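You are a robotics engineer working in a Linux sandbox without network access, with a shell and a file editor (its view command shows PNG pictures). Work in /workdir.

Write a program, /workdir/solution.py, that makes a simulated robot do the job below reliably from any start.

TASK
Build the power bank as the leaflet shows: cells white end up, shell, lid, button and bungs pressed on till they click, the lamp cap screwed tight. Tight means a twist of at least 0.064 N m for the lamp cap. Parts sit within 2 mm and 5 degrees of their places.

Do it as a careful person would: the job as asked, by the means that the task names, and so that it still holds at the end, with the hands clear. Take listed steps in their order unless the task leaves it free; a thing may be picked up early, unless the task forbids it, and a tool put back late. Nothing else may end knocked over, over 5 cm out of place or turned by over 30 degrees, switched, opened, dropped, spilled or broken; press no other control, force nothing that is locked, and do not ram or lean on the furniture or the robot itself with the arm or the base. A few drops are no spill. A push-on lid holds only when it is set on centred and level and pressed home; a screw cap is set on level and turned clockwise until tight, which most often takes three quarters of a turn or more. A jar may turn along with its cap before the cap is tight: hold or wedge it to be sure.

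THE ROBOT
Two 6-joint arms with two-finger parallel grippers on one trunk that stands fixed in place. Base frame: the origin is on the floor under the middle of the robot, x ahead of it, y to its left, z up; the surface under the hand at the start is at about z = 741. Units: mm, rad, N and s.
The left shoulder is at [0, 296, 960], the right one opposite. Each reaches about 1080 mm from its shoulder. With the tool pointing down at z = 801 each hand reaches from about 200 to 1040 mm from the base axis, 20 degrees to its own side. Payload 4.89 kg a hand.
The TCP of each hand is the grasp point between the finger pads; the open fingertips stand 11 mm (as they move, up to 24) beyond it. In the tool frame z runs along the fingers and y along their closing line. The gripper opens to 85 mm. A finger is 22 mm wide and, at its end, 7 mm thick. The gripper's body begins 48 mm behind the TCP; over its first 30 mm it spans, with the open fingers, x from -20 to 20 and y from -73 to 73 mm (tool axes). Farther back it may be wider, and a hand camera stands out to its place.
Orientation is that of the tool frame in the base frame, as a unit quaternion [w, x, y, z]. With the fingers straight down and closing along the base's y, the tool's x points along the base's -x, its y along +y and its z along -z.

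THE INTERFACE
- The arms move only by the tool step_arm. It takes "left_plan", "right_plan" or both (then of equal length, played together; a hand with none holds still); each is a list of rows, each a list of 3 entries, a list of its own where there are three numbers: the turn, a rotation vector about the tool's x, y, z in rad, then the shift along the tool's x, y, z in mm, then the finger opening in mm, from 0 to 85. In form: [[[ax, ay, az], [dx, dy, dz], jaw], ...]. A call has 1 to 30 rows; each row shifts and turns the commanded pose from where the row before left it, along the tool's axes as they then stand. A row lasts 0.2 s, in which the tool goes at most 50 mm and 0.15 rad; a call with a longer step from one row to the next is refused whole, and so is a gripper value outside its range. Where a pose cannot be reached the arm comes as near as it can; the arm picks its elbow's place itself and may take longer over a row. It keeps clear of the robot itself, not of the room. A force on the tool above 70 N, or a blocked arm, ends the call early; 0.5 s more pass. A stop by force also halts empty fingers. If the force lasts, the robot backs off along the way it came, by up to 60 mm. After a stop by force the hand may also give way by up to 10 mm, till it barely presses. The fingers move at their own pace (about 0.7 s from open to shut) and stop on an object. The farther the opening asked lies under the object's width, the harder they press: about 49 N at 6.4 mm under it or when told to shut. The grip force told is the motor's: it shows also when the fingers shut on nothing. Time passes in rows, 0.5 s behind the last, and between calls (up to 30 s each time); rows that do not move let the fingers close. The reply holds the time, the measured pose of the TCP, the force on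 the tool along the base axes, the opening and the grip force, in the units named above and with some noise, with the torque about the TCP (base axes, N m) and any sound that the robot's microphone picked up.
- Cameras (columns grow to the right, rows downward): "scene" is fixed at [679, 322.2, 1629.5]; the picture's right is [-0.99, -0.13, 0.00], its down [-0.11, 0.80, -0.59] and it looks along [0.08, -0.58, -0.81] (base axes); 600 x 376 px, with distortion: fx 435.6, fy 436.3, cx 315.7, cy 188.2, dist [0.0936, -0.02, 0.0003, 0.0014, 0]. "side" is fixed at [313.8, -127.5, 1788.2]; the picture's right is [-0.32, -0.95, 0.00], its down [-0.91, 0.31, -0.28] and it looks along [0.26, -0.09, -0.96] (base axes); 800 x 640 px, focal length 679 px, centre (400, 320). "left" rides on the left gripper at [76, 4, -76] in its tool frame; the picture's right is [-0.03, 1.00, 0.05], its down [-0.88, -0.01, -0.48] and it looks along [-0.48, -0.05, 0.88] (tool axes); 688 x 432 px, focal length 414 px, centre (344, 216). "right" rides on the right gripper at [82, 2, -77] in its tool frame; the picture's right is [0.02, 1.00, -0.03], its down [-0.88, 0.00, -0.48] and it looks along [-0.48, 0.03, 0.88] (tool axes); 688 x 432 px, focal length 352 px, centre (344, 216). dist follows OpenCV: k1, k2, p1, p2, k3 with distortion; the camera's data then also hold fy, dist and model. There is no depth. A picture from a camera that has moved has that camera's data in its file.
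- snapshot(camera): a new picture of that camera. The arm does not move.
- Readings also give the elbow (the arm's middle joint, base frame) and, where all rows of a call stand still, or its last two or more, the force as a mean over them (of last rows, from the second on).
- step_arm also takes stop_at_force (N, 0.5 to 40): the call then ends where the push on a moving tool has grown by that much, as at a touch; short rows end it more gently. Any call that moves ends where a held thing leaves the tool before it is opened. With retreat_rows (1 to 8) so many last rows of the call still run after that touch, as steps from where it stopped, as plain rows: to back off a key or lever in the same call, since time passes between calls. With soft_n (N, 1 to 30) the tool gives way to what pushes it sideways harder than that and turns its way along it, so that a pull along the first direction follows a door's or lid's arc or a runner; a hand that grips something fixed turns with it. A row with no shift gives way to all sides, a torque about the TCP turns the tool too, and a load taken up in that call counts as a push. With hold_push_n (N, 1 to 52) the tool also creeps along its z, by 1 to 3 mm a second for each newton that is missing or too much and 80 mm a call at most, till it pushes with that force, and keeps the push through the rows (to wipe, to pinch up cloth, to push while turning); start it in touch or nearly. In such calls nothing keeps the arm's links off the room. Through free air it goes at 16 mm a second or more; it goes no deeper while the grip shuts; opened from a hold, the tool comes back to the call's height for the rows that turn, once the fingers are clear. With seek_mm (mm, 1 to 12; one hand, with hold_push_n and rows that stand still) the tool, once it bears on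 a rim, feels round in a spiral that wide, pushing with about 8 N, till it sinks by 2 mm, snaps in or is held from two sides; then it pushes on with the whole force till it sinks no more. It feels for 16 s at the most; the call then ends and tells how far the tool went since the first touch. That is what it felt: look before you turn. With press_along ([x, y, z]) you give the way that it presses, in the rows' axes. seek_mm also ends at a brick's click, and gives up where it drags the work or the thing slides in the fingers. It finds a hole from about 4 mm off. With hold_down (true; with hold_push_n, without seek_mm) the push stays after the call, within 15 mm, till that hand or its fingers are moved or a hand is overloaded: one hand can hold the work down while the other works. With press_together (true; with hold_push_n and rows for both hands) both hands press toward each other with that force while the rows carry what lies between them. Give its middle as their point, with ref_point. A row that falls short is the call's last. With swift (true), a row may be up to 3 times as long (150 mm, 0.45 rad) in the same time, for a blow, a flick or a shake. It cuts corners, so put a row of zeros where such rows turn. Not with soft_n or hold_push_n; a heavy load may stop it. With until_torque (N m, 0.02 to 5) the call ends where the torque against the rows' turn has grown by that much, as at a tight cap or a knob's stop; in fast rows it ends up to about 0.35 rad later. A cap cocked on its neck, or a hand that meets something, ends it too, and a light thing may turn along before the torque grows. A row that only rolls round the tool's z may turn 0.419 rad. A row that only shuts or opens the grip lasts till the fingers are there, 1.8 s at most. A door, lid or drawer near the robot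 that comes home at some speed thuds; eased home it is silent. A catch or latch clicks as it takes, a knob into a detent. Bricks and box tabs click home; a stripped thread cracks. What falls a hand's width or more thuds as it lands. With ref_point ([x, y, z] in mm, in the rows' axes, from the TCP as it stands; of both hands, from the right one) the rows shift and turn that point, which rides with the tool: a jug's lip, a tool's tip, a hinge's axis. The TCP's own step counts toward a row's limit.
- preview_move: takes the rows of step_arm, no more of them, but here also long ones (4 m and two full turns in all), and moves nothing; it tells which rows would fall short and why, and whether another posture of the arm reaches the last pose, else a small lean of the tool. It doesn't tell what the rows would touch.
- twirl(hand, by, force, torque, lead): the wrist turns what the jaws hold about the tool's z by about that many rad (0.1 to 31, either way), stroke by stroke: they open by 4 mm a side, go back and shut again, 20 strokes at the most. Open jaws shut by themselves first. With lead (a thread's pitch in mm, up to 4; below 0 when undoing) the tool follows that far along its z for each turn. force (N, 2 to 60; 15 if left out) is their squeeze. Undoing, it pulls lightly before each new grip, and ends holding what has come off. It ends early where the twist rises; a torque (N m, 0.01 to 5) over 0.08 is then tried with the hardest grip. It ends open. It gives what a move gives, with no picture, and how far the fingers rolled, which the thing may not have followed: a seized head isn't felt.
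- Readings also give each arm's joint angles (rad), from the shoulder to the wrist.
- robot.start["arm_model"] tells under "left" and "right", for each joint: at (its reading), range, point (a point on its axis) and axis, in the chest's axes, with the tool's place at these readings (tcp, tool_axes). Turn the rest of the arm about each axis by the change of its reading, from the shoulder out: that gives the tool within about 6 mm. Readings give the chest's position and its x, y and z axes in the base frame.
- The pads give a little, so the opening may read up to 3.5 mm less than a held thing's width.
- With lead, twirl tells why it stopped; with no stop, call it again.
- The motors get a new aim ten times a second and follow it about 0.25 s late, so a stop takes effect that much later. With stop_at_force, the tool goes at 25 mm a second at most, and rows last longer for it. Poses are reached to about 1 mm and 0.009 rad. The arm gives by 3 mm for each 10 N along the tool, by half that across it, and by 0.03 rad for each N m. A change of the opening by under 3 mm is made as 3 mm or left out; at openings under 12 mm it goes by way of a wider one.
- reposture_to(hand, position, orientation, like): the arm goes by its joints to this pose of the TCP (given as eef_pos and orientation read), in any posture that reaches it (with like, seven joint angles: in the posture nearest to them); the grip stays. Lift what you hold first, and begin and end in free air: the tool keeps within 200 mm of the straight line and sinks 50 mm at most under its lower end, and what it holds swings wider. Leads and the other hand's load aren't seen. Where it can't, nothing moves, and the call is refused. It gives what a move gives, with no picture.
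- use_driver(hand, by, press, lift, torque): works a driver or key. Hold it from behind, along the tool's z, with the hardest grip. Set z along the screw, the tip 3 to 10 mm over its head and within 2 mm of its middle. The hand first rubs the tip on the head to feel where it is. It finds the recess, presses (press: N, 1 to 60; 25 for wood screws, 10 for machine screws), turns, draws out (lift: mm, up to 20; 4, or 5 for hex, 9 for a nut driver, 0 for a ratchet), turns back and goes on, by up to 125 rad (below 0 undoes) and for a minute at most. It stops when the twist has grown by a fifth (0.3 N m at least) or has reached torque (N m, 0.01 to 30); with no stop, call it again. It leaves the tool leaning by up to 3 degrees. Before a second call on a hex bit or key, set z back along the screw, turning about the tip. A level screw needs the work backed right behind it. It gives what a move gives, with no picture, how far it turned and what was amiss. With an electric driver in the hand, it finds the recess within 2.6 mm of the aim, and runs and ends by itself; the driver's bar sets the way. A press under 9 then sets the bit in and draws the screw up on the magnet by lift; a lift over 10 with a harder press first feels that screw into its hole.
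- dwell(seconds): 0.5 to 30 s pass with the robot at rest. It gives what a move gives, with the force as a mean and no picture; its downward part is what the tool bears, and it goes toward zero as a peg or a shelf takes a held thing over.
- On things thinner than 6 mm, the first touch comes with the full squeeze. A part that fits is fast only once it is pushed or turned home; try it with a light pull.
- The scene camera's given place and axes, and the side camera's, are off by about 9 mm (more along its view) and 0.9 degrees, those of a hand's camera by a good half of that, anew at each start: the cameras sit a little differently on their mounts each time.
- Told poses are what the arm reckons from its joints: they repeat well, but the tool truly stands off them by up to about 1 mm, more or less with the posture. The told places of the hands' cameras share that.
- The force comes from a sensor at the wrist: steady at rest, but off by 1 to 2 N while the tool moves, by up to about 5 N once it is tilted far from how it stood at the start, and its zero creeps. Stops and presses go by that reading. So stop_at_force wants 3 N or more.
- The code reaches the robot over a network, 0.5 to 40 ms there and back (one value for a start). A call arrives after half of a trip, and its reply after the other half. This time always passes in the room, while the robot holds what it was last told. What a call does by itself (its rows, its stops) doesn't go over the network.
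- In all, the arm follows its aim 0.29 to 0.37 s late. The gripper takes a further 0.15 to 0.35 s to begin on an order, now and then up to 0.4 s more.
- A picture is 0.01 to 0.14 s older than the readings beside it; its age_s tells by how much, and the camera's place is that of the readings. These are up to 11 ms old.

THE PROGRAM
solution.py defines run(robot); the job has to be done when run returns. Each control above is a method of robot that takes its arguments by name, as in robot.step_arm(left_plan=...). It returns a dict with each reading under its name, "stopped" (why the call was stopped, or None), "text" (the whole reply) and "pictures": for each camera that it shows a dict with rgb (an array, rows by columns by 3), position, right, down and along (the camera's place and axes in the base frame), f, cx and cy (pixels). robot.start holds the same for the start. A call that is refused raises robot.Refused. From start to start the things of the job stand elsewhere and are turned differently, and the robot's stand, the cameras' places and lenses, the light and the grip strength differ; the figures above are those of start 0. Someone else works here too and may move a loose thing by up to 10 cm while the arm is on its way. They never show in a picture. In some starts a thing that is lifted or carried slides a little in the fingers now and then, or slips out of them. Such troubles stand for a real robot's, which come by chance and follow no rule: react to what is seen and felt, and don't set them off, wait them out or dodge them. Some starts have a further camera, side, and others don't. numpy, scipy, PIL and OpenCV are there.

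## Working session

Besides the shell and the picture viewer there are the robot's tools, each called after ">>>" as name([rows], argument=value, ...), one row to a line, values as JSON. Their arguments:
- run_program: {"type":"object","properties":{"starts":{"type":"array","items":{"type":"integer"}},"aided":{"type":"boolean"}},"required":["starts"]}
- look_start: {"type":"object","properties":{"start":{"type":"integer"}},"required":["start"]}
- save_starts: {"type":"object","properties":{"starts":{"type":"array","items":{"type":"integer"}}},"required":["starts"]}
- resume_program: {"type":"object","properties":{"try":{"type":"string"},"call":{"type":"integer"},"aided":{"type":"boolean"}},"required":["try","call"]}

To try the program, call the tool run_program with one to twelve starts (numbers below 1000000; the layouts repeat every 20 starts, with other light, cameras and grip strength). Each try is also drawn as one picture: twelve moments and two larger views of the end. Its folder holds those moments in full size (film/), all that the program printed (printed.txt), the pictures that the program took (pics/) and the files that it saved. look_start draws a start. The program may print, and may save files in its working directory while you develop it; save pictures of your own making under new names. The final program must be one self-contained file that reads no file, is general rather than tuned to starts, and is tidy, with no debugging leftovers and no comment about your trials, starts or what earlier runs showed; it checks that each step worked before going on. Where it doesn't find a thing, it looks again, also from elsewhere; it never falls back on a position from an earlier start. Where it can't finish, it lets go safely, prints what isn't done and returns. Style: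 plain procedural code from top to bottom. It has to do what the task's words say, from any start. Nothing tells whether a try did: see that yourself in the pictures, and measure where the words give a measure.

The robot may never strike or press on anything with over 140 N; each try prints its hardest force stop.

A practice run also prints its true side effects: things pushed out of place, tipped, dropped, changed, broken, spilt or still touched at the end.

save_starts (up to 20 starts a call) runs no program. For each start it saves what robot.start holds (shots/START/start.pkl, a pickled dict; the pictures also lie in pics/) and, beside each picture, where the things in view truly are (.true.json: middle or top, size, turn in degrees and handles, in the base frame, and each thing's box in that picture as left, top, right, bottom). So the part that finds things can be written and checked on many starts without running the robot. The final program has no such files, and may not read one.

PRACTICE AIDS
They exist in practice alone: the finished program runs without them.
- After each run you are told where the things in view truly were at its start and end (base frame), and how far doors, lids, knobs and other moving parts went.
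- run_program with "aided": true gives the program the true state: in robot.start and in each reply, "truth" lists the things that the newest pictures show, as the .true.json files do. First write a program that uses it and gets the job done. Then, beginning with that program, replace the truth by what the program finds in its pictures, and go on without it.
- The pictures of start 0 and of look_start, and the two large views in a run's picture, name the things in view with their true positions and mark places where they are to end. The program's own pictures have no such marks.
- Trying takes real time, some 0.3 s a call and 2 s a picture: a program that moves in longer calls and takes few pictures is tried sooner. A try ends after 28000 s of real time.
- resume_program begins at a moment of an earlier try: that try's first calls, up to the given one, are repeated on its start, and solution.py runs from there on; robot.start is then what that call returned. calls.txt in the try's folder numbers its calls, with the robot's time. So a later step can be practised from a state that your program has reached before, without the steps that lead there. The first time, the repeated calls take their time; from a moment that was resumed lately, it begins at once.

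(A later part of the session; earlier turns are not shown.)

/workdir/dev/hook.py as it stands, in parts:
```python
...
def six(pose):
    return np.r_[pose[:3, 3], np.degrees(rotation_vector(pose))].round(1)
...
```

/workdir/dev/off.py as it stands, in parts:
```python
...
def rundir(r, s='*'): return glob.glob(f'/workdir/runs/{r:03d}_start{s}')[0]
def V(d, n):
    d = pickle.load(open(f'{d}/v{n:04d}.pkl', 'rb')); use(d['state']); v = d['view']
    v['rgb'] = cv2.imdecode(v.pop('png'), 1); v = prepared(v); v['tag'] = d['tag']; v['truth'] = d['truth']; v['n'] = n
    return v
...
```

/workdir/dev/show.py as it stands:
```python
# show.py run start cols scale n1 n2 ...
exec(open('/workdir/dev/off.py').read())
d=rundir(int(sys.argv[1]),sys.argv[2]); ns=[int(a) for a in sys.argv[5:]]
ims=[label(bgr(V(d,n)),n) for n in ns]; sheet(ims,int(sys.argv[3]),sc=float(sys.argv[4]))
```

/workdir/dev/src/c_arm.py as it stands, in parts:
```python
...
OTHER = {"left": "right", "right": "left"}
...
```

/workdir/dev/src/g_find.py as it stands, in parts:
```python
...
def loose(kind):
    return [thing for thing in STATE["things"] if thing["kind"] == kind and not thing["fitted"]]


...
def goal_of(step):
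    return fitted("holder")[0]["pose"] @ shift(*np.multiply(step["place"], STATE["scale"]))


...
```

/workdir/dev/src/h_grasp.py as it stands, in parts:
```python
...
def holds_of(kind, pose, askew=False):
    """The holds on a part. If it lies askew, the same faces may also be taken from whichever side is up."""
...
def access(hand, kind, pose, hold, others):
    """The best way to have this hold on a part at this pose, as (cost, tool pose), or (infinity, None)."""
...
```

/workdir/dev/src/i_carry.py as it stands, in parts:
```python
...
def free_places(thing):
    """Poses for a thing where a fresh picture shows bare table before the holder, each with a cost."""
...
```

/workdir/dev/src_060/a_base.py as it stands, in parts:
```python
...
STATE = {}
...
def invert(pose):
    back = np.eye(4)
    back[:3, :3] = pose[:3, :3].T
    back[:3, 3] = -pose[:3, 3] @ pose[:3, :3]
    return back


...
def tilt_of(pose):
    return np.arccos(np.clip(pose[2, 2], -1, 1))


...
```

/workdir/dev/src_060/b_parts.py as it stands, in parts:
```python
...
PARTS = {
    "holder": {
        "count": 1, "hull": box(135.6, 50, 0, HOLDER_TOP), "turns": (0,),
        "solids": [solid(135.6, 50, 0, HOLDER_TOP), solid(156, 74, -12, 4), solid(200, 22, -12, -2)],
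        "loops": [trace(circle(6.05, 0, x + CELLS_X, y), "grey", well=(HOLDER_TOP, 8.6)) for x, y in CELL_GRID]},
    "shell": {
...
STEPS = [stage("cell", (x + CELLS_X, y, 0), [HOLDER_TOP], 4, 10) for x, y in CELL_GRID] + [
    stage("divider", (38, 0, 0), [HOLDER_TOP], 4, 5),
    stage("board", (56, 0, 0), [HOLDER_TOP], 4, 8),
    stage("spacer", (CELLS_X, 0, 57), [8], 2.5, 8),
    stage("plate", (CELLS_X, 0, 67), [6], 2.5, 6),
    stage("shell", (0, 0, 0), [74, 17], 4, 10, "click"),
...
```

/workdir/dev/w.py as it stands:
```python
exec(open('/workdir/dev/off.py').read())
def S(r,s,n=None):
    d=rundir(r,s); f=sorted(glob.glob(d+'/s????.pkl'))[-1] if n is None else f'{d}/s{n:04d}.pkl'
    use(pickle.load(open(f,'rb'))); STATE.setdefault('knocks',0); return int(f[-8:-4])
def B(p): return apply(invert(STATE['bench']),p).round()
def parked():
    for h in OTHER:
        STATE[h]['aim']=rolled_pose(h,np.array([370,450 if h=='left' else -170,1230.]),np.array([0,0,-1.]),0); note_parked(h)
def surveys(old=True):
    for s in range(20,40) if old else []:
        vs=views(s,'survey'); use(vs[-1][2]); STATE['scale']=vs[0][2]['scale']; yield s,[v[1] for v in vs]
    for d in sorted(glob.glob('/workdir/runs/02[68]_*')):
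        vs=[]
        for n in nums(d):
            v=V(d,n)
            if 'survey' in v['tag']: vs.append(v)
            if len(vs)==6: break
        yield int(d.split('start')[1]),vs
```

>>> run_program(starts=[227,228,229,230,231,232,233,234,235,236,237,238], aided=true)

```text
start 227: the program ran to its end; ended at 1278 s after 692 calls; force stops 0; side effects: none; picture: runs/063_start227/film.png
truly, at the start (base frame, mm): purple cell middle [646.0, -33.0, 769.0], turned -105.0 degrees; purple cell middle [632.0, -104.0, 773.0], turned 138.0 degrees; purple cell middle [587.0, -132.0, 773.0], turned -158.0 degrees; purple cell middle [624.0, -141.0, 773.0], turned 52.0 degrees; purple cell middle [579.0, -168.0, 773.0], turned -146.0 degrees; purple cell middle [617.0, -177.0, 773.0], turned 5.0 degrees; purple cell middle [571.0, -205.0, 773.0], turned 114.0 degrees; purple cell middle [519.0, -297.0, 769.0], turned 156.0 degrees; fibre divider middle [708.0, -198.0, 772.0], turned -100.0 degrees; charging board middle [701.0, -238.0, 777.0], turned -100.0 degrees; cell spacer middle [436.0, -190.0, 747.0], turned -80.0 degrees; contact plate middle [714.0, -420.0, 754.0], turned -99.0 degrees; case shell middle [610.0, -655.0, 776.0], turned -97.0 degrees; case lid middle [381.0, -343.0, 747.0], turned -153.0 degrees; lamp cap middle [613.0, -526.0, 746.0], turned -144.0 degrees; button cap middle [696.0, -421.0, 744.0], turned -121.0 degrees
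truly, at the end (base frame, mm): purple cell middle [617.0, -333.0, 781.0], turned -128.0 degrees; purple cell middle [590.0, -352.0, 781.0], turned 26.0 degrees; purple cell middle [611.0, -379.0, 781.0], turned 135.0 degrees; purple cell middle [614.0, -356.0, 781.0], turned -17.0 degrees; purple cell middle [584.0, -398.0, 781.0], turned 102.0 degrees; purple cell middle [587.0, -375.0, 781.0], turned -108.0 degrees; purple cell middle [608.0, -402.0, 781.0], turned 47.0 degrees; purple cell middle [593.0, -330.0, 781.0], turned 147.0 degrees; fibre divider middle [593.0, -418.0, 779.0], turned 83.0 degrees; charging board middle [592.0, -431.0, 784.0], turned 83.0 degrees; cell spacer middle [600.0, -366.0, 811.0], turned 83.0 degrees; contact plate middle [600.0, -366.0, 817.0], turned -97.0 degrees; case shell middle [598.0, -382.0, 787.0], turned -97.0 degrees; case lid middle [598.0, -382.0, 827.0], turned -97.0 degrees; lamp cap middle [603.0, -343.0, 837.0], turned -174.0 degrees; button cap middle [598.0, -386.0, 835.0], turned -172.0 degrees
the spacer is not where it was seen
the power bank is built

start 228: the program ran to its end; ended at 1355 s after 702 calls; force stops 0; side effects: none; picture: runs/063_start228/film.png
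truly, at the start (base frame, mm): purple cell middle [492.0, 132.0, 769.0], turned -62.0 degrees; purple cell middle [727.0, 173.0, 773.0], turned -170.0 degrees; purple cell middle [687.0, 136.0, 773.0], turned 14.0 degrees; purple cell middle [727.0, 136.0, 773.0], turned -81.0 degrees; purple cell middle [687.0, 99.0, 773.0], turned -151.0 degrees; purple cell middle [726.0, 98.0, 773.0], turned 125.0 degrees; purple cell middle [668.0, -6.0, 769.0], turned -156.0 degrees; purple cell middle [671.0, -143.0, 769.0], turned -123.0 degrees; fibre divider middle [850.0, 47.0, 772.0], turned -113.0 degrees; charging board middle [834.0, 9.0, 777.0], turned -113.0 degrees; cell spacer middle [846.0, -138.0, 756.0], turned 95.0 degrees; contact plate middle [831.0, 161.0, 744.0], turned 166.0 degrees; case shell middle [938.0, -462.0, 765.0], turned 121.0 degrees; case lid middle [769.0, -329.0, 747.0], turned -171.0 degrees; lamp cap middle [655.0, -320.0, 746.0], turned 13.0 degrees; button cap middle [597.0, -186.0, 744.0], turned -101.0 degrees
truly, at the end (base frame, mm): purple cell middle [770.0, -102.0, 781.0], turned -106.0 degrees; purple cell middle [770.0, -126.0, 781.0], turned 116.0 degrees; purple cell middle [746.0, -149.0, 781.0], turned 60.0 degrees; purple cell middle [770.0, -149.0, 781.0], turned -156.0 degrees; purple cell middle [746.0, -173.0, 781.0], turned -91.0 degrees; purple cell middle [771.0, -173.0, 781.0], turned 51.0 degrees; purple cell middle [746.0, -126.0, 781.0], turned -96.0 degrees; purple cell middle [746.0, -103.0, 781.0], turned -123.0 degrees; fibre divider middle [759.0, -188.0, 779.0], turned -89.0 degrees; charging board middle [759.0, -209.0, 784.0], turned -89.0 degrees; cell spacer middle [758.0, -138.0, 811.0], turned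 91.0 degrees; contact plate middle [758.0, -138.0, 818.0], turned 91.0 degrees; case shell middle [758.0, -154.0, 788.0], turned -89.0 degrees; case lid middle [758.0, -154.0, 828.0], turned -89.0 degrees; lamp cap middle [758.0, -115.0, 838.0], turned -92.0 degrees; button cap middle [758.0, -159.0, 836.0], turned -102.0 degrees
the plate is no longer between the fingers
the power bank is built

start 229: the program ran to its end; ended at 1187 s after 636 calls; force stops 0; side effects: none; picture: runs/063_start229/film.png
truly, at the start (base frame, mm): purple cell middle [526.0, 117.0, 779.0], turned -6.0 degrees; purple cell middle [672.0, -8.0, 779.0], turned -26.0 degrees; purple cell middle [521.0, 3.0, 783.0], turned 7.0 degrees; purple cell middle [559.0, 20.0, 783.0], turned 172.0 degrees; purple cell middle [537.0, -33.0, 783.0], turned 117.0 degrees; purple cell middle [575.0, -17.0, 783.0], turned -79.0 degrees; purple cell middle [496.0, -246.0, 779.0], turned 127.0 degrees; purple cell middle [562.0, -148.0, 779.0], turned -15.0 degrees; fibre divider middle [774.0, -43.0, 781.0], turned -71.0 degrees; charging board middle [789.0, -84.0, 787.0], turned -71.0 degrees; cell spacer middle [760.0, -344.0, 765.0], turned 92.0 degrees; contact plate middle [752.0, 61.0, 752.0], turned -114.0 degrees; case shell middle [757.0, -501.0, 786.0], turned -101.0 degrees; case lid middle [558.0, -408.0, 755.0], turned -39.0 degrees; lamp cap middle [845.0, -569.0, 754.0], turned 161.0 degrees; button cap middle [561.0, -255.0, 751.0], turned 115.0 degrees
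truly, at the end (base frame, mm): purple cell middle [648.0, -209.0, 791.0], turned -101.0 degrees; purple cell middle [622.0, -208.0, 791.0], turned 29.0 degrees; purple cell middle [618.0, -257.0, 791.0], turned 33.0 degrees; purple cell middle [620.0, -232.0, 791.0], turned -162.0 degrees; purple cell middle [644.0, -259.0, 791.0], turned 37.0 degrees; purple cell middle [646.0, -234.0, 791.0], turned -158.0 degrees; purple cell middle [650.0, -184.0, 791.0], turned 122.0 degrees; purple cell middle [624.0, -182.0, 791.0], turned -20.0 degrees; fibre divider middle [629.0, -274.0, 789.0], turned 86.0 degrees; charging board middle [628.0, -291.0, 795.0], turned 86.0 degrees; cell spacer middle [634.0, -220.0, 823.0], turned -94.0 degrees; contact plate middle [634.0, -220.0, 830.0], turned -94.0 degrees; case shell middle [633.0, -238.0, 798.0], turned 86.0 degrees; case lid middle [633.0, -238.0, 841.0], turned -94.0 degrees; lamp cap middle [636.0, -196.0, 852.0], turned 99.0 degrees; button cap middle [632.0, -243.0, 849.0], turned 116.0 degrees
the power bank is built

start 230: the program ran to its end; ended at 2642 s after 1095 calls; force stops 0; side effects: none; picture: runs/063_start230/film.png
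truly, at the start (base frame, mm): purple cell middle [549.0, -40.0, 772.0], turned 24.0 degrees; purple cell middle [742.0, 62.0, 777.0], turned 165.0 degrees; purple cell middle [684.0, 49.0, 777.0], turned -58.0 degrees; purple cell middle [721.0, 27.0, 777.0], turned -160.0 degrees; purple cell middle [663.0, 14.0, 777.0], turned 18.0 degrees; purple cell middle [700.0, -8.0, 777.0], turned 76.0 degrees; purple cell middle [642.0, -21.0, 777.0], turned 175.0 degrees; purple cell middle [844.0, -361.0, 772.0], turned 64.0 degrees; fibre divider middle [794.0, -50.0, 775.0], turned -98.0 degrees; charging board middle [788.0, -94.0, 781.0], turned -98.0 degrees; cell spacer middle [851.0, -212.0, 758.0], turned 86.0 degrees; contact plate middle [905.0, 94.0, 744.0], turned 163.0 degrees; case shell middle [856.0, -528.0, 767.0], turned 105.0 degrees; case lid middle [724.0, -408.0, 748.0], turned 0.0 degrees; lamp cap middle [713.0, -599.0, 747.0], turned -56.0 degrees; button cap middle [713.0, -532.0, 744.0], turned -135.0 degrees
truly, at the end (base frame, mm): purple cell middle [708.0, -194.0, 785.0], turned 79.0 degrees; purple cell middle [710.0, -169.0, 785.0], turned 160.0 degrees; purple cell middle [732.0, -223.0, 785.0], turned -137.0 degrees; purple cell middle [706.0, -219.0, 785.0], turned -105.0 degrees; purple cell middle [736.0, -171.0, 785.0], turned -17.0 degrees; purple cell middle [730.0, -248.0, 785.0], turned -4.0 degrees; purple cell middle [703.0, -245.0, 785.0], turned -130.0 degrees; purple cell middle [734.0, -197.0, 785.0], turned 14.0 degrees; fibre divider middle [715.0, -267.0, 783.0], turned 85.0 degrees; charging board middle [542.0, -154.0, 743.0], turned 25.0 degrees; cell spacer middle [851.0, -212.0, 758.0], turned 86.0 degrees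; contact plate middle [905.0, 94.0, 744.0], turned 163.0 degrees; case shell middle [856.0, -528.0, 767.0], turned 105.0 degrees; case lid middle [724.0, -408.0, 748.0], turned 0.0 degrees; lamp cap middle [713.0, -599.0, 747.0], turned -56.0 degrees; button cap middle [713.0, -532.0, 744.0], turned -135.0 degrees
the divider slipped out of the fingers
the board is not where it was seen
the board slipped out of the fingers
the board could not be fitted
not fitted: board, spacer, plate, shell, lid, button, cap, bung, bung

start 231: the program ran to its end; ended at 2053 s after 1076 calls; force stops 0; side effects: none; picture: runs/063_start231/film.png
truly, at the start (base frame, mm): purple cell middle [558.0, 91.0, 782.0], turned -24.0 degrees; purple cell middle [769.0, 255.0, 786.0], turned -85.0 degrees; purple cell middle [729.0, 211.0, 786.0], turned -33.0 degrees; purple cell middle [772.0, 214.0, 786.0], turned 40.0 degrees; purple cell middle [732.0, 169.0, 786.0], turned 165.0 degrees; purple cell middle [776.0, 172.0, 786.0], turned 143.0 degrees; purple cell middle [675.0, -192.0, 782.0], turned -59.0 degrees; purple cell middle [768.0, -220.0, 782.0], turned 53.0 degrees; fibre divider middle [875.0, 164.0, 784.0], turned -114.0 degrees; charging board middle [856.0, 123.0, 790.0], turned -114.0 degrees; cell spacer middle [621.0, -20.0, 756.0], turned -99.0 degrees; contact plate middle [927.0, -118.0, 763.0], turned -78.0 degrees; case shell middle [1081.0, -331.0, 776.0], turned 28.0 degrees; case lid middle [899.0, -358.0, 757.0], turned -73.0 degrees; lamp cap middle [672.0, -346.0, 756.0], turned -62.0 degrees; button cap middle [737.0, -80.0, 753.0], turned 123.0 degrees
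truly, at the end (base frame, mm): purple cell middle [789.0, -6.0, 794.0], turned -31.0 degrees; purple cell middle [799.0, -83.0, 794.0], turned -47.0 degrees; purple cell middle [818.0, -28.0, 794.0], turned -100.0 degrees; purple cell middle [795.0, -57.0, 794.0], turned 93.0 degrees; purple cell middle [792.0, -32.0, 794.0], turned -142.0 degrees; purple cell middle [822.0, -54.0, 794.0], turned 76.0 degrees; purple cell middle [825.0, -80.0, 794.0], turned -160.0 degrees; purple cell middle [815.0, -3.0, 794.0], turned 61.0 degrees; fibre divider middle [814.0, -99.0, 793.0], turned 98.0 degrees; charging board middle [817.0, -117.0, 798.0], turned 98.0 degrees; cell spacer middle [807.0, -43.0, 828.0], turned 98.0 degrees; contact plate middle [807.0, -43.0, 836.0], turned -82.0 degrees; case shell middle [809.0, -61.0, 802.0], turned 98.0 degrees; case lid middle [809.0, -61.0, 847.0], turned -82.0 degrees; lamp cap middle [804.0, -18.0, 858.0], turned -18.0 degrees; button cap middle [810.0, -66.0, 856.0], turned 136.0 degrees
the cell slipped out of the fingers
the spacer slipped out of the fingers
the right hand did not get to its place
the right hand did not get to its place
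the shell slipped out of the fingers
the power bank is built

start 232: the program ran to its end; ended at 1250 s after 681 calls; force stops 0; side effects: none; picture: runs/063_start232/film.png
truly, at the start (base frame, mm): purple cell middle [535.0, 304.0, 768.0], turned -86.0 degrees; purple cell middle [667.0, 212.0, 772.0], turned -154.0 degrees; purple cell middle [615.0, 195.0, 772.0], turned 65.0 degrees; purple cell middle [651.0, 178.0, 772.0], turned -90.0 degrees; purple cell middle [599.0, 160.0, 772.0], turned -54.0 degrees; purple cell middle [635.0, 143.0, 772.0], turned -135.0 degrees; purple cell middle [633.0, -82.0, 768.0], turned -30.0 degrees; purple cell middle [788.0, 77.0, 768.0], turned 114.0 degrees; fibre divider middle [765.0, 165.0, 770.0], turned -66.0 degrees; charging board middle [782.0, 127.0, 775.0], turned -66.0 degrees; cell spacer middle [831.0, -25.0, 755.0], turned -77.0 degrees; contact plate middle [612.0, 13.0, 742.0], turned -12.0 degrees; case shell middle [863.0, -176.0, 763.0], turned 90.0 degrees; case lid middle [482.0, -150.0, 745.0], turned 66.0 degrees; lamp cap middle [759.0, -109.0, 744.0], turned -175.0 degrees; button cap middle [752.0, -226.0, 742.0], turned 70.0 degrees
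truly, at the end (base frame, mm): purple cell middle [686.0, 37.0, 779.0], turned -105.0 degrees; purple cell middle [715.0, 18.0, 779.0], turned 142.0 degrees; purple cell middle [720.0, -4.0, 779.0], turned -14.0 degrees; purple cell middle [696.0, -9.0, 779.0], turned -19.0 degrees; purple cell middle [700.0, -33.0, 779.0], turned 21.0 degrees; purple cell middle [691.0, 13.0, 779.0], turned -67.0 degrees; purple cell middle [710.0, 42.0, 779.0], turned -35.0 degrees; purple cell middle [725.0, -28.0, 779.0], turned 79.0 degrees; fibre divider middle [716.0, -49.0, 778.0], turned -78.0 degrees; charging board middle [719.0, -62.0, 783.0], turned 102.0 degrees; cell spacer middle [706.0, 4.0, 810.0], turned -78.0 degrees; contact plate middle [706.0, 4.0, 817.0], turned 101.0 degrees; case shell middle [709.0, -12.0, 786.0], turned -78.0 degrees; case lid middle [709.0, -12.0, 827.0], turned -78.0 degrees; lamp cap middle [701.0, 27.0, 838.0], turned -138.0 degrees; button cap middle [710.0, -17.0, 835.0], turned 91.0 degrees
the power bank is built

start 233: the program ran to its end; ended at 1487 s after 835 calls; force stops 0; side effects: none; picture: runs/063_start233/film.png
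truly, at the start (base frame, mm): purple cell middle [563.0, 159.0, 784.0], turned -113.0 degrees; purple cell middle [694.0, 278.0, 788.0], turned 154.0 degrees; purple cell middle [666.0, 222.0, 788.0], turned -88.0 degrees; purple cell middle [709.0, 237.0, 788.0], turned 28.0 degrees; purple cell middle [681.0, 181.0, 788.0], turned 132.0 degrees; purple cell middle [724.0, 197.0, 788.0], turned -99.0 degrees; purple cell middle [696.0, 141.0, 788.0], turned -103.0 degrees; purple cell middle [858.0, 111.0, 784.0], turned 76.0 degrees; fibre divider middle [800.0, 222.0, 787.0], turned -71.0 degrees; charging board middle [816.0, 178.0, 793.0], turned -71.0 degrees; cell spacer middle [872.0, 368.0, 758.0], turned -177.0 degrees; contact plate middle [909.0, -5.0, 765.0], turned -53.0 degrees; case shell middle [1078.0, -283.0, 779.0], turned -144.0 degrees; case lid middle [901.0, -337.0, 758.0], turned -101.0 degrees; lamp cap middle [930.0, -155.0, 757.0], turned 45.0 degrees; button cap middle [740.0, -88.0, 754.0], turned -153.0 degrees
truly, at the end (base frame, mm): purple cell middle [753.0, 51.0, 797.0], turned -130.0 degrees; purple cell middle [792.0, 4.0, 797.0], turned 77.0 degrees; purple cell middle [780.0, 58.0, 797.0], turned -134.0 degrees; purple cell middle [798.0, -22.0, 797.0], turned -34.0 degrees; purple cell middle [759.0, 24.0, 797.0], turned 176.0 degrees; purple cell middle [771.0, -28.0, 797.0], turned -41.0 degrees; purple cell middle [786.0, 31.0, 797.0], turned -164.0 degrees; purple cell middle [765.0, -2.0, 797.0], turned 150.0 degrees; fibre divider middle [789.0, -44.0, 795.0], turned -77.0 degrees; charging board middle [792.0, -61.0, 801.0], turned -77.0 degrees; cell spacer middle [775.0, 15.0, 832.0], turned -77.0 degrees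; contact plate middle [776.0, 14.0, 840.0], turned 104.0 degrees; case shell middle [780.0, -4.0, 805.0], turned -77.0 degrees; case lid middle [780.0, -4.0, 851.0], turned -77.0 degrees; lamp cap middle [770.0, 40.0, 863.0], turned 165.0 degrees; button cap middle [781.0, -9.0, 860.0], turned -159.0 degrees
the lid slipped out of the fingers
the bung slipped out of the fingers
the power bank is built

start 234: the program ran to its end; ended at 1253 s after 712 calls; force stops 0; side effects: none; picture: runs/063_start234/film.png
truly, at the start (base frame, mm): purple cell middle [506.0, -43.0, 781.0], turned -19.0 degrees; purple cell middle [696.0, 41.0, 785.0], turned 97.0 degrees; purple cell middle [649.0, 8.0, 785.0], turned -153.0 degrees; purple cell middle [690.0, 2.0, 785.0], turned 63.0 degrees; purple cell middle [643.0, -31.0, 785.0], turned 108.0 degrees; purple cell middle [684.0, -37.0, 785.0], turned 41.0 degrees; purple cell middle [638.0, -70.0, 785.0], turned -119.0 degrees; purple cell middle [576.0, -282.0, 781.0], turned 89.0 degrees; fibre divider middle [815.0, -174.0, 784.0], turned -121.0 degrees; charging board middle [793.0, -211.0, 789.0], turned -121.0 degrees; cell spacer middle [832.0, -1.0, 757.0], turned -94.0 degrees; contact plate middle [788.0, -328.0, 764.0], turned -81.0 degrees; case shell middle [779.0, -570.0, 776.0], turned -12.0 degrees; case lid middle [642.0, -537.0, 758.0], turned -96.0 degrees; lamp cap middle [526.0, -420.0, 757.0], turned -85.0 degrees; button cap middle [561.0, -446.0, 754.0], turned 93.0 degrees
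truly, at the end (base frame, mm): purple cell middle [689.0, -226.0, 793.0], turned -61.0 degrees; purple cell middle [659.0, -245.0, 793.0], turned 145.0 degrees; purple cell middle [679.0, -274.0, 793.0], turned 120.0 degrees; purple cell middle [684.0, -249.0, 793.0], turned -23.0 degrees; purple cell middle [649.0, -293.0, 793.0], turned 156.0 degrees; purple cell middle [654.0, -270.0, 793.0], turned 105.0 degrees; purple cell middle [674.0, -298.0, 793.0], turned 170.0 degrees; purple cell middle [664.0, -221.0, 793.0], turned 94.0 degrees; fibre divider middle [658.0, -311.0, 792.0], turned -101.0 degrees; charging board middle [654.0, -333.0, 797.0], turned -101.0 degrees; cell spacer middle [669.0, -260.0, 825.0], turned -102.0 degrees; contact plate middle [669.0, -260.0, 832.0], turned 78.0 degrees; case shell middle [665.0, -276.0, 801.0], turned 79.0 degrees; case lid middle [665.0, -276.0, 843.0], turned -101.0 degrees; lamp cap middle [674.0, -236.0, 854.0], turned -152.0 degrees; button cap middle [664.0, -281.0, 851.0], turned 109.0 degrees
the power bank is built

start 235: the program ran to its end; ended at 1314 s after 712 calls; force stops 0; side effects: none; picture: runs/063_start235/film.png
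truly, at the start (base frame, mm): purple cell middle [541.0, 180.0, 777.0], turned 104.0 degrees; purple cell middle [656.0, 197.0, 777.0], turned -166.0 degrees; purple cell middle [614.0, 102.0, 781.0], turned 154.0 degrees; purple cell middle [657.0, 101.0, 781.0], turned -54.0 degrees; purple cell middle [613.0, 61.0, 781.0], turned 93.0 degrees; purple cell middle [656.0, 60.0, 781.0], turned 63.0 degrees; purple cell middle [619.0, -90.0, 777.0], turned -7.0 degrees; purple cell middle [869.0, -66.0, 777.0], turned 164.0 degrees; fibre divider middle [838.0, 178.0, 780.0], turned -75.0 degrees; charging board middle [849.0, 135.0, 785.0], turned -75.0 degrees; cell spacer middle [752.0, 275.0, 752.0], turned 37.0 degrees; contact plate middle [904.0, -16.0, 759.0], turned -57.0 degrees; case shell middle [967.0, -274.0, 785.0], turned -35.0 degrees; case lid middle [797.0, -184.0, 753.0], turned 57.0 degrees; lamp cap middle [824.0, -287.0, 752.0], turned 67.0 degrees; button cap middle [939.0, -119.0, 749.0], turned -163.0 degrees
truly, at the end (base frame, mm): purple cell middle [740.0, 7.0, 789.0], turned 160.0 degrees; purple cell middle [777.0, -37.0, 789.0], turned 132.0 degrees; purple cell middle [772.0, -12.0, 789.0], turned 90.0 degrees; purple cell middle [767.0, 13.0, 789.0], turned -117.0 degrees; purple cell middle [751.0, -43.0, 789.0], turned 163.0 degrees; purple cell middle [746.0, -18.0, 789.0], turned 134.0 degrees; purple cell middle [762.0, 38.0, 789.0], turned -10.0 degrees; purple cell middle [736.0, 33.0, 789.0], turned 176.0 degrees; fibre divider middle [768.0, -60.0, 788.0], turned -78.0 degrees; charging board middle [771.0, -78.0, 794.0], turned -78.0 degrees; cell spacer middle [756.0, -2.0, 823.0], turned 102.0 degrees; contact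 plate middle [757.0, -2.0, 830.0], turned 102.0 degrees; case shell middle [760.0, -20.0, 797.0], turned -79.0 degrees; case lid middle [760.0, -20.0, 841.0], turned -78.0 degrees; lamp cap middle [751.0, 22.0, 852.0], turned -31.0 degrees; button cap middle [761.0, -25.0, 850.0], turned -145.0 degrees
the power bank is built

start 236: the program ran to its end; ended at 971 s after 554 calls; force stops 0; side effects: none; picture: runs/063_start236/film.png
truly, at the start (base frame, mm): purple cell middle [585.0, 81.0, 768.0], turned 88.0 degrees; purple cell middle [669.0, 216.0, 772.0], turned -74.0 degrees; purple cell middle [634.0, 170.0, 772.0], turned -2.0 degrees; purple cell middle [675.0, 177.0, 772.0], turned 59.0 degrees; purple cell middle [640.0, 131.0, 772.0], turned 46.0 degrees; purple cell middle [682.0, 138.0, 772.0], turned -15.0 degrees; purple cell middle [647.0, 92.0, 772.0], turned 138.0 degrees; purple cell middle [913.0, -144.0, 768.0], turned -81.0 degrees; fibre divider middle [857.0, 87.0, 771.0], turned -74.0 degrees; charging board middle [868.0, 46.0, 776.0], turned -74.0 degrees; cell spacer middle [848.0, -54.0, 755.0], turned 106.0 degrees; contact plate middle [836.0, 179.0, 741.0], turned -101.0 degrees; case shell middle [989.0, -366.0, 763.0], turned 158.0 degrees; case lid middle [828.0, -261.0, 745.0], turned -78.0 degrees; lamp cap middle [650.0, -180.0, 744.0], turned 119.0 degrees; button cap middle [923.0, -278.0, 741.0], turned 89.0 degrees
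truly, at the end (base frame, mm): purple cell middle [782.0, -82.0, 780.0], turned -6.0 degrees; purple cell middle [771.0, -8.0, 780.0], turned -111.0 degrees; purple cell middle [752.0, -61.0, 780.0], turned 51.0 degrees; purple cell middle [749.0, -37.0, 780.0], turned 113.0 degrees; purple cell middle [779.0, -58.0, 780.0], turned -35.0 degrees; purple cell middle [775.0, -32.0, 780.0], turned -81.0 degrees; purple cell middle [757.0, -86.0, 780.0], turned -153.0 degrees; purple cell middle [746.0, -12.0, 780.0], turned -73.0 degrees; fibre divider middle [772.0, -102.0, 779.0], turned -81.0 degrees; charging board middle [775.0, -121.0, 784.0], turned -81.0 degrees; cell spacer middle [811.0, -32.0, 755.0], turned 96.0 degrees; contact plate middle [836.0, 179.0, 741.0], turned -101.0 degrees; case shell middle [989.0, -366.0, 763.0], turned 158.0 degrees; case lid middle [828.0, -261.0, 745.0], turned -78.0 degrees; lamp cap middle [650.0, -180.0, 744.0], turned 119.0 degrees; button cap middle [923.0, -278.0, 741.0], turned 89.0 degrees
the spacer slipped out of the fingers
the cell slipped out of the fingers
the cell slipped out of the fingers
no loose spacer is to be seen
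not fitted: spacer, plate, shell, lid, button, cap, bung, bung

start 237: the program ran to its end; ended at 1288 s after 739 calls; force stops 0; side effects: none; picture: runs/063_start237/film.png
truly, at the start (base frame, mm): purple cell middle [513.0, 94.0, 769.0], turned -7.0 degrees; purple cell middle [736.0, -2.0, 769.0], turned 97.0 degrees; purple cell middle [569.0, 60.0, 769.0], turned 109.0 degrees; purple cell middle [665.0, -16.0, 773.0], turned -121.0 degrees; purple cell middle [615.0, -36.0, 773.0], turned 65.0 degrees; purple cell middle [651.0, -51.0, 773.0], turned 82.0 degrees; purple cell middle [457.0, -216.0, 769.0], turned -94.0 degrees; purple cell middle [489.0, -258.0, 769.0], turned 70.0 degrees; fibre divider middle [775.0, -146.0, 771.0], turned -82.0 degrees; charging board middle [780.0, -186.0, 776.0], turned -82.0 degrees; cell spacer middle [744.0, -298.0, 757.0], turned 89.0 degrees; contact plate middle [842.0, -24.0, 743.0], turned -12.0 degrees; case shell middle [830.0, -594.0, 764.0], turned -55.0 degrees; case lid middle [694.0, -494.0, 747.0], turned -83.0 degrees; lamp cap middle [498.0, -344.0, 746.0], turned -63.0 degrees; button cap middle [558.0, -347.0, 743.0], turned -117.0 degrees
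truly, at the end (base frame, mm): purple cell middle [646.0, -277.0, 780.0], turned -92.0 degrees; purple cell middle [622.0, -273.0, 780.0], turned 162.0 degrees; purple cell middle [634.0, -205.0, 780.0], turned 85.0 degrees; purple cell middle [654.0, -231.0, 780.0], turned 154.0 degrees; purple cell middle [650.0, -254.0, 780.0], turned -19.0 degrees; purple cell middle [626.0, -251.0, 780.0], turned 148.0 degrees; purple cell middle [630.0, -227.0, 780.0], turned -27.0 degrees; purple cell middle [658.0, -208.0, 780.0], turned 61.0 degrees; fibre divider middle [631.0, -290.0, 779.0], turned -100.0 degrees; charging board middle [629.0, -310.0, 784.0], turned -100.0 degrees; cell spacer middle [640.0, -241.0, 810.0], turned 80.0 degrees; contact plate middle [640.0, -241.0, 817.0], turned 80.0 degrees; case shell middle [637.0, -257.0, 787.0], turned 80.0 degrees; case lid middle [637.0, -257.0, 827.0], turned -99.0 degrees; lamp cap middle [644.0, -219.0, 837.0], turned -93.0 degrees; button cap middle [636.0, -262.0, 835.0], turned -98.0 degrees
the power bank is built

start 238: the program ran to its end; ended at 1196 s after 668 calls; force stops 0; side effects: none; picture: runs/063_start238/film.png
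truly, at the start (base frame, mm): purple cell middle [530.0, -33.0, 781.0], turned 159.0 degrees; purple cell middle [770.0, 16.0, 785.0], turned 106.0 degrees; purple cell middle [723.0, -20.0, 785.0], turned 151.0 degrees; purple cell middle [765.0, -25.0, 785.0], turned -73.0 degrees; purple cell middle [718.0, -60.0, 785.0], turned 73.0 degrees; purple cell middle [761.0, -65.0, 785.0], turned -126.0 degrees; purple cell middle [714.0, -101.0, 785.0], turned -93.0 degrees; purple cell middle [653.0, -107.0, 781.0], turned -78.0 degrees; fibre divider middle [840.0, -96.0, 784.0], turned -99.0 degrees; charging board middle [833.0, -140.0, 789.0], turned -99.0 degrees; cell spacer middle [824.0, -295.0, 767.0], turned 85.0 degrees; contact plate middle [854.0, -20.0, 753.0], turned -34.0 degrees; case shell middle [790.0, -625.0, 776.0], turned 70.0 degrees; case lid middle [796.0, -454.0, 757.0], turned -103.0 degrees; lamp cap middle [901.0, -527.0, 756.0], turned -81.0 degrees; button cap middle [468.0, -359.0, 753.0], turned -71.0 degrees
truly, at the end (base frame, mm): purple cell middle [752.0, -217.0, 793.0], turned 118.0 degrees; purple cell middle [722.0, -236.0, 793.0], turned 156.0 degrees; purple cell middle [742.0, -267.0, 793.0], turned 80.0 degrees; purple cell middle [747.0, -241.0, 793.0], turned -143.0 degrees; purple cell middle [712.0, -287.0, 793.0], turned 113.0 degrees; purple cell middle [717.0, -261.0, 793.0], turned -62.0 degrees; purple cell middle [738.0, -291.0, 793.0], turned -163.0 degrees; purple cell middle [727.0, -211.0, 793.0], turned -89.0 degrees; fibre divider middle [721.0, -305.0, 792.0], turned -101.0 degrees; charging board middle [718.0, -323.0, 797.0], turned -101.0 degrees; cell spacer middle [732.0, -251.0, 827.0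], turned 79.0 degrees; contact plate middle [731.0, -252.0, 834.0], turned -101.0 degrees; case shell middle [729.0, -269.0, 801.0], turned 79.0 degrees; case lid middle [729.0, -269.0, 845.0], turned -101.0 degrees; lamp cap middle [737.0, -227.0, 856.0], turned -167.0 degrees; button cap middle [728.0, -274.0, 853.0], turned -49.0 degrees
the plate is no longer between the fingers
the power bank is built
```

```bash
cd /workdir/dev; d=../runs/063_start230; n=$(grep -m1 "board is not where" $d/notes.txt | cut -d' ' -f1); awk -v n=$n '$1>=n-5' $d/notes.txt | grep -v -E "sighting|free|SEEN" | cut -c1-130 | head -70
```

```text
500 board right 0 0 cost 1.1 share 0.0 [0. 0. 0. 0. 0. 0.] z 3.62
500 TROUBLE Trouble('the board is not where it was seen') None None
516 ends -0.11 0.1 shares 0.69 0.76
516 examined board 0.73 0.76 [ -53.8 -130.2    3.4] 90.39
516 ends 0.1 -0.0 shares 0.77 0.37
516 examined board 0.43 0.76 [ -53.8 -130.3    3.5] 90.44
522 board right 0 0 cost 1.45 share 0.84 [-0.3  0.4 -0.5  0.2  0.2  1.6] z 3.28
527 grip 0.39 [-0.8, -0.3, 0.1]
530 in hand 0.8 0.8 [0.  0.2 0.  0.2] 
533 down 0 0 -0.11 None
551 ends 0.11 -0.06 shares 0.73 0.71
551 examined board 0.74 0.73 [-106.  -178.1    3.4] 90.35
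551 ends 0.1 -0.06 shares 0.37 0.38
551 examined board 0.39 0.37 [-106.6 -178.1    2.5] 83.64
557 board right 0 0 cost 1.65 share 0.83 [-0.2  0.1 -0.6  0.   0.3 -1.4] z 3.35
561 grip 0.39 [-0.5, -0.5, -0.4]
564 in hand 0.8 0.8 [0.  0.3 0.  0.1] 
566 down 0 0 -0.23 None
584 ends 0.11 -0.07 shares 0.76 0.66
584 examined board 0.75 0.77 [ -38.6 -140.3    3.4] 90.19
584 ends 0.1 -0.07 shares 0.4 0.41
584 examined board 0.39 0.4 [ -39.2 -140.3    2.5] 83.95
590 board right 0 0 cost 1.36 share 0.82 [-0.6 -0.2 -0.6  0.   0.3 -0.9] z 2.98
594 grip 0.39 [-0.6, -0.7, -0.2]
597 in hand 0.8 0.8 [0.  0.1 0.  0.1] 
600 down 0 0 -0.09 None
618 ends -0.05 0.1 shares 0.65 0.74
618 examined board 0.74 0.74 [-108.5 -173.9    3.5] 90.33
618 ends 0.1 -0.05 shares 0.38 0.38
618 examined board 0.39 0.38 [-109.1 -174.1    2.5] 83.09
624 board right 0 0 cost 1.43 share 0.83 [-0.2 -0.1 -0.5  0.   0.3 -1.2] z 3.36
635 grip 0.39 [-1.1, -0.2, -0.3]
638 in hand 0.79 0.79 [0.  0.3 0.  0.3] 
647 down 0 0 -0.13 None
665 ends -0.06 0.1 shares 0.7 0.76
665 examined board 0.73 0.77 [-134.9 -167.8    3.3] 90.63
665 ends 0.1 -0.06 shares 0.38 0.38
665 examined board 0.39 0.39 [-135.5 -167.9    2.3] 83.66
671 board right 0 0 cost 1.53 share 0.83 [-0.2  0.  -0.6  0.   0.1 -1.6] z 3.38
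679 grip -1.71 [-0.7, -0.5, 2.8]
682 in hand 0.79 0.78 [0.  0.2 0.5 1.2] 
691 down 0 0 0.25 None
709 ends 0.1 -0.05 shares 0.79 0.68
709 examined board 0.74 0.78 [ -52.6 -155.1    3.3] 90.32
709 ends 0.09 -0.05 shares 0.4 0.41
709 examined board 0.39 0.38 [ -53.2 -155.2    2.5] 83.41
715 board right 0 0 cost 1.44 share 0.84 [-0.4  0.1 -0.8 -0.   0.2 -1.1] z 3.14
726 grip -1.71 [-1.8, -0.3, 3.1]
728 TROUBLE Trouble('the board slipped out of the fingers') stopped in row 7 (right hand): the held thing left the tool; the comma
743 ends -0.08 0.1 shares 0.69 0.71
743 examined board 0.73 0.71 [ -94.9 -168.3    3.3] 90.04
743 ends -0.09 0.1 shares 0.69 0.32
743 examined board 0.4 0.35 [ -95.1 -168.4    2.5] 81.48
749 board right 0 0 cost 1.41 share 0.84 [ 0.1  0.2 -0.2  0.4  0.2  1.7] z 3.7
755 grip 0.39 [-1.1, -0.1, -0.7]
758 in hand 0.79 0.8 [0.  0.3 0.  0.2] 
760 down 0 0 0.47 None
778 ends -0.07 0.11 shares 0.73 0.75
778 examined board 0.74 0.76 [-134.7 -165.4    3.5] 90.3
778 ends 0.1 -0.1 shares 0.38 0.41
778 examined board 0.39 0.39 [-135.3 -165.5    2.5] 83.92
784 board right 0 0 cost 1.53 share 0.84 [-0.   0.2 -0.5  0.2  0.3 -1.2] z 3.56
790 grip -1.71 [-1.1, -1.5, 2.4]
793 in hand 0.72 0.79 [-0.   1.   0.   1.6] 
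795 down 0 0 -1.68 None
813 ends 0.09 -0.05 shares 0.76 0.67
813 examined board 0.75 0.77 [ -52.2 -150.8    3.3] 90.62
813 ends 0.09 -0.06 shares 0.39 0.4
813 examined board 0.39 0.39 [ -52.8 -151.     2.3] 83.55
819 board right 0 0 cost 1.43 share 0.83 [ 0.5  0.1 -0.4  0.2 -0.3 -1.2] z 3.1
```

```bash
cd /workdir/dev; d=../runs/063_start236; grep -E "spacer|TROUBLE" $d/notes.txt | cut -c1-130 | head -40
```

```text
49 spacer right 0 0 cost 1.19 share 1.0 [-0.3  0.2 -1.1  0.   0.   0.1] z 9.42
63 TROUBLE Trouble('the spacer slipped out of the fingers') stopped in row 11 (right hand): the held thing left the tool; the comm
70 sighting spacer 0.18 [-23.3    0.22 -13.99]
82 sighting spacer 0.19 [-21.95   0.71   7.17]
94 sighting spacer 0.33 [-232.77   98.44    8.44]
102 examined spacer 0.16 0.19 [-231.5  101.    -0.1] 13.79
102 sighting spacer 0.2 [-22.84   0.24  46.06]
115 TROUBLE Trouble('the cell slipped out of the fingers') stopped in row 14 (right hand): the held thing left the tool; the comma
366 TROUBLE Trouble('the cell slipped out of the fingers') stopped in row 5 (right hand): the held thing left the tool; the comman
529 sighting spacer 0.26 [-225.4    70.49   41.62]
529 sighting spacer 0.17 [-198.54   72.7    45.14]
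541 sighting spacer 0.27 [-236.46   71.64   33.43]
553 sighting spacer 0.25 [-197.33   73.87   44.56]
```

```bash
cd /workdir/dev; d=../runs/063_start230; grep free $d/notes.txt | head -5; cat > g15.py <<'E'
exec(open('/workdir/dev/w.py').read())
d=rundir(63,230)
n=[int(l.split()[0]) for l in open(d+'/notes.txt') if ' free ' in l and int(l.split()[0])>516][1]
v=V(d,n); parked()
look_at=lambda *a,**k: v; take_turn=lambda h: None
t=loose('board')[0]
places=free_places(t)
st=[(p,c) for p,c in places if tilt_of(p)<.1]
print(len(places),len(st),PARTS['board']['rests'], six(invert(STATE['bench'])@t['pose']), t['askew'])
goal=goal_of(STEPS[9])
others=[o for o in STATE['things'] if o is not t]
for hold in holds_of('board',t['pose'],True):
    if hold['fetch']: continue
    for h in OTHER:
        a=access(h,'board',t['pose'],hold,others)[0]; b=access(h,'board',goal,hold,others)[0]
        if b<np.inf and abs(hold['tilt'])>.3: print(h,hold['tilt'],hold['yaw'],hold['aside'],round(a,1),round(b,1),(t['pose']@hold['grip'])[:3,2],(goal@hold['grip'])[:3,2])
print([t for t in v['truth'] if 'divider' in t['name']])
E
python3 g15.py; python3 show.py 063 236 2 .9 49 66 68 70
```

```text
296 free 48 [-0.  0.  0.  0.]
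518 free 48 [0.03 0.07 0.12 0.15]
553 free 48 [0.34 0.41 0.44 0.46]
586 free 48 [0.06 0.13 0.16 0.2 ]
620 free 48 [0.18 0.23 0.28 0.3 ]
  free 48 [0.34 0.41 0.44 0.46]
48 0 [array([[ 0.,  0.,  1.,  0.],
       [ 0.,  1.,  0.,  0.],
       [-1.,  0.,  0.,  0.],
       [ 0.,  0.,  0.,  1.]])] [-106.  -178.1    3.6   90.9  -52.2   90.9] True
left 0.5 0 0 inf 1.1 [ 0.79  0.38 -0.48] [ 0.04  0.48 -0.88]
right 0.5 0 0 inf 0.8 [ 0.79  0.38 -0.48] [ 0.04  0.48 -0.88]
left 0.75 0 0 inf 1.8 [ 0.66  0.31 -0.68] [ 0.06  0.68 -0.73]
right 0.75 0 0 inf 3.5 [ 0.66  0.31 -0.68] [ 0.06  0.68 -0.73]
right 1.0 3.141592653589793 0 inf 0.5 [ 0.76  0.36 -0.54] [ 0.04  0.54 -0.84]
right 1.0 3.141592653589793 -3 inf 0.5 [ 0.76  0.36 -0.54] [ 0.04  0.54 -0.84]
right 1.0 3.141592653589793 3 inf 0.5 [ 0.76  0.36 -0.54] [ 0.04  0.54 -0.84]
[{'name': 'fibre divider', 'centre': [715.0, -267.0, 783.0], 'size': [2.0, 43.0, 63.0], 'yaw': 85.0, 'tilt': 4, 'foot_top_z': [751.0, 815.0]}]
```

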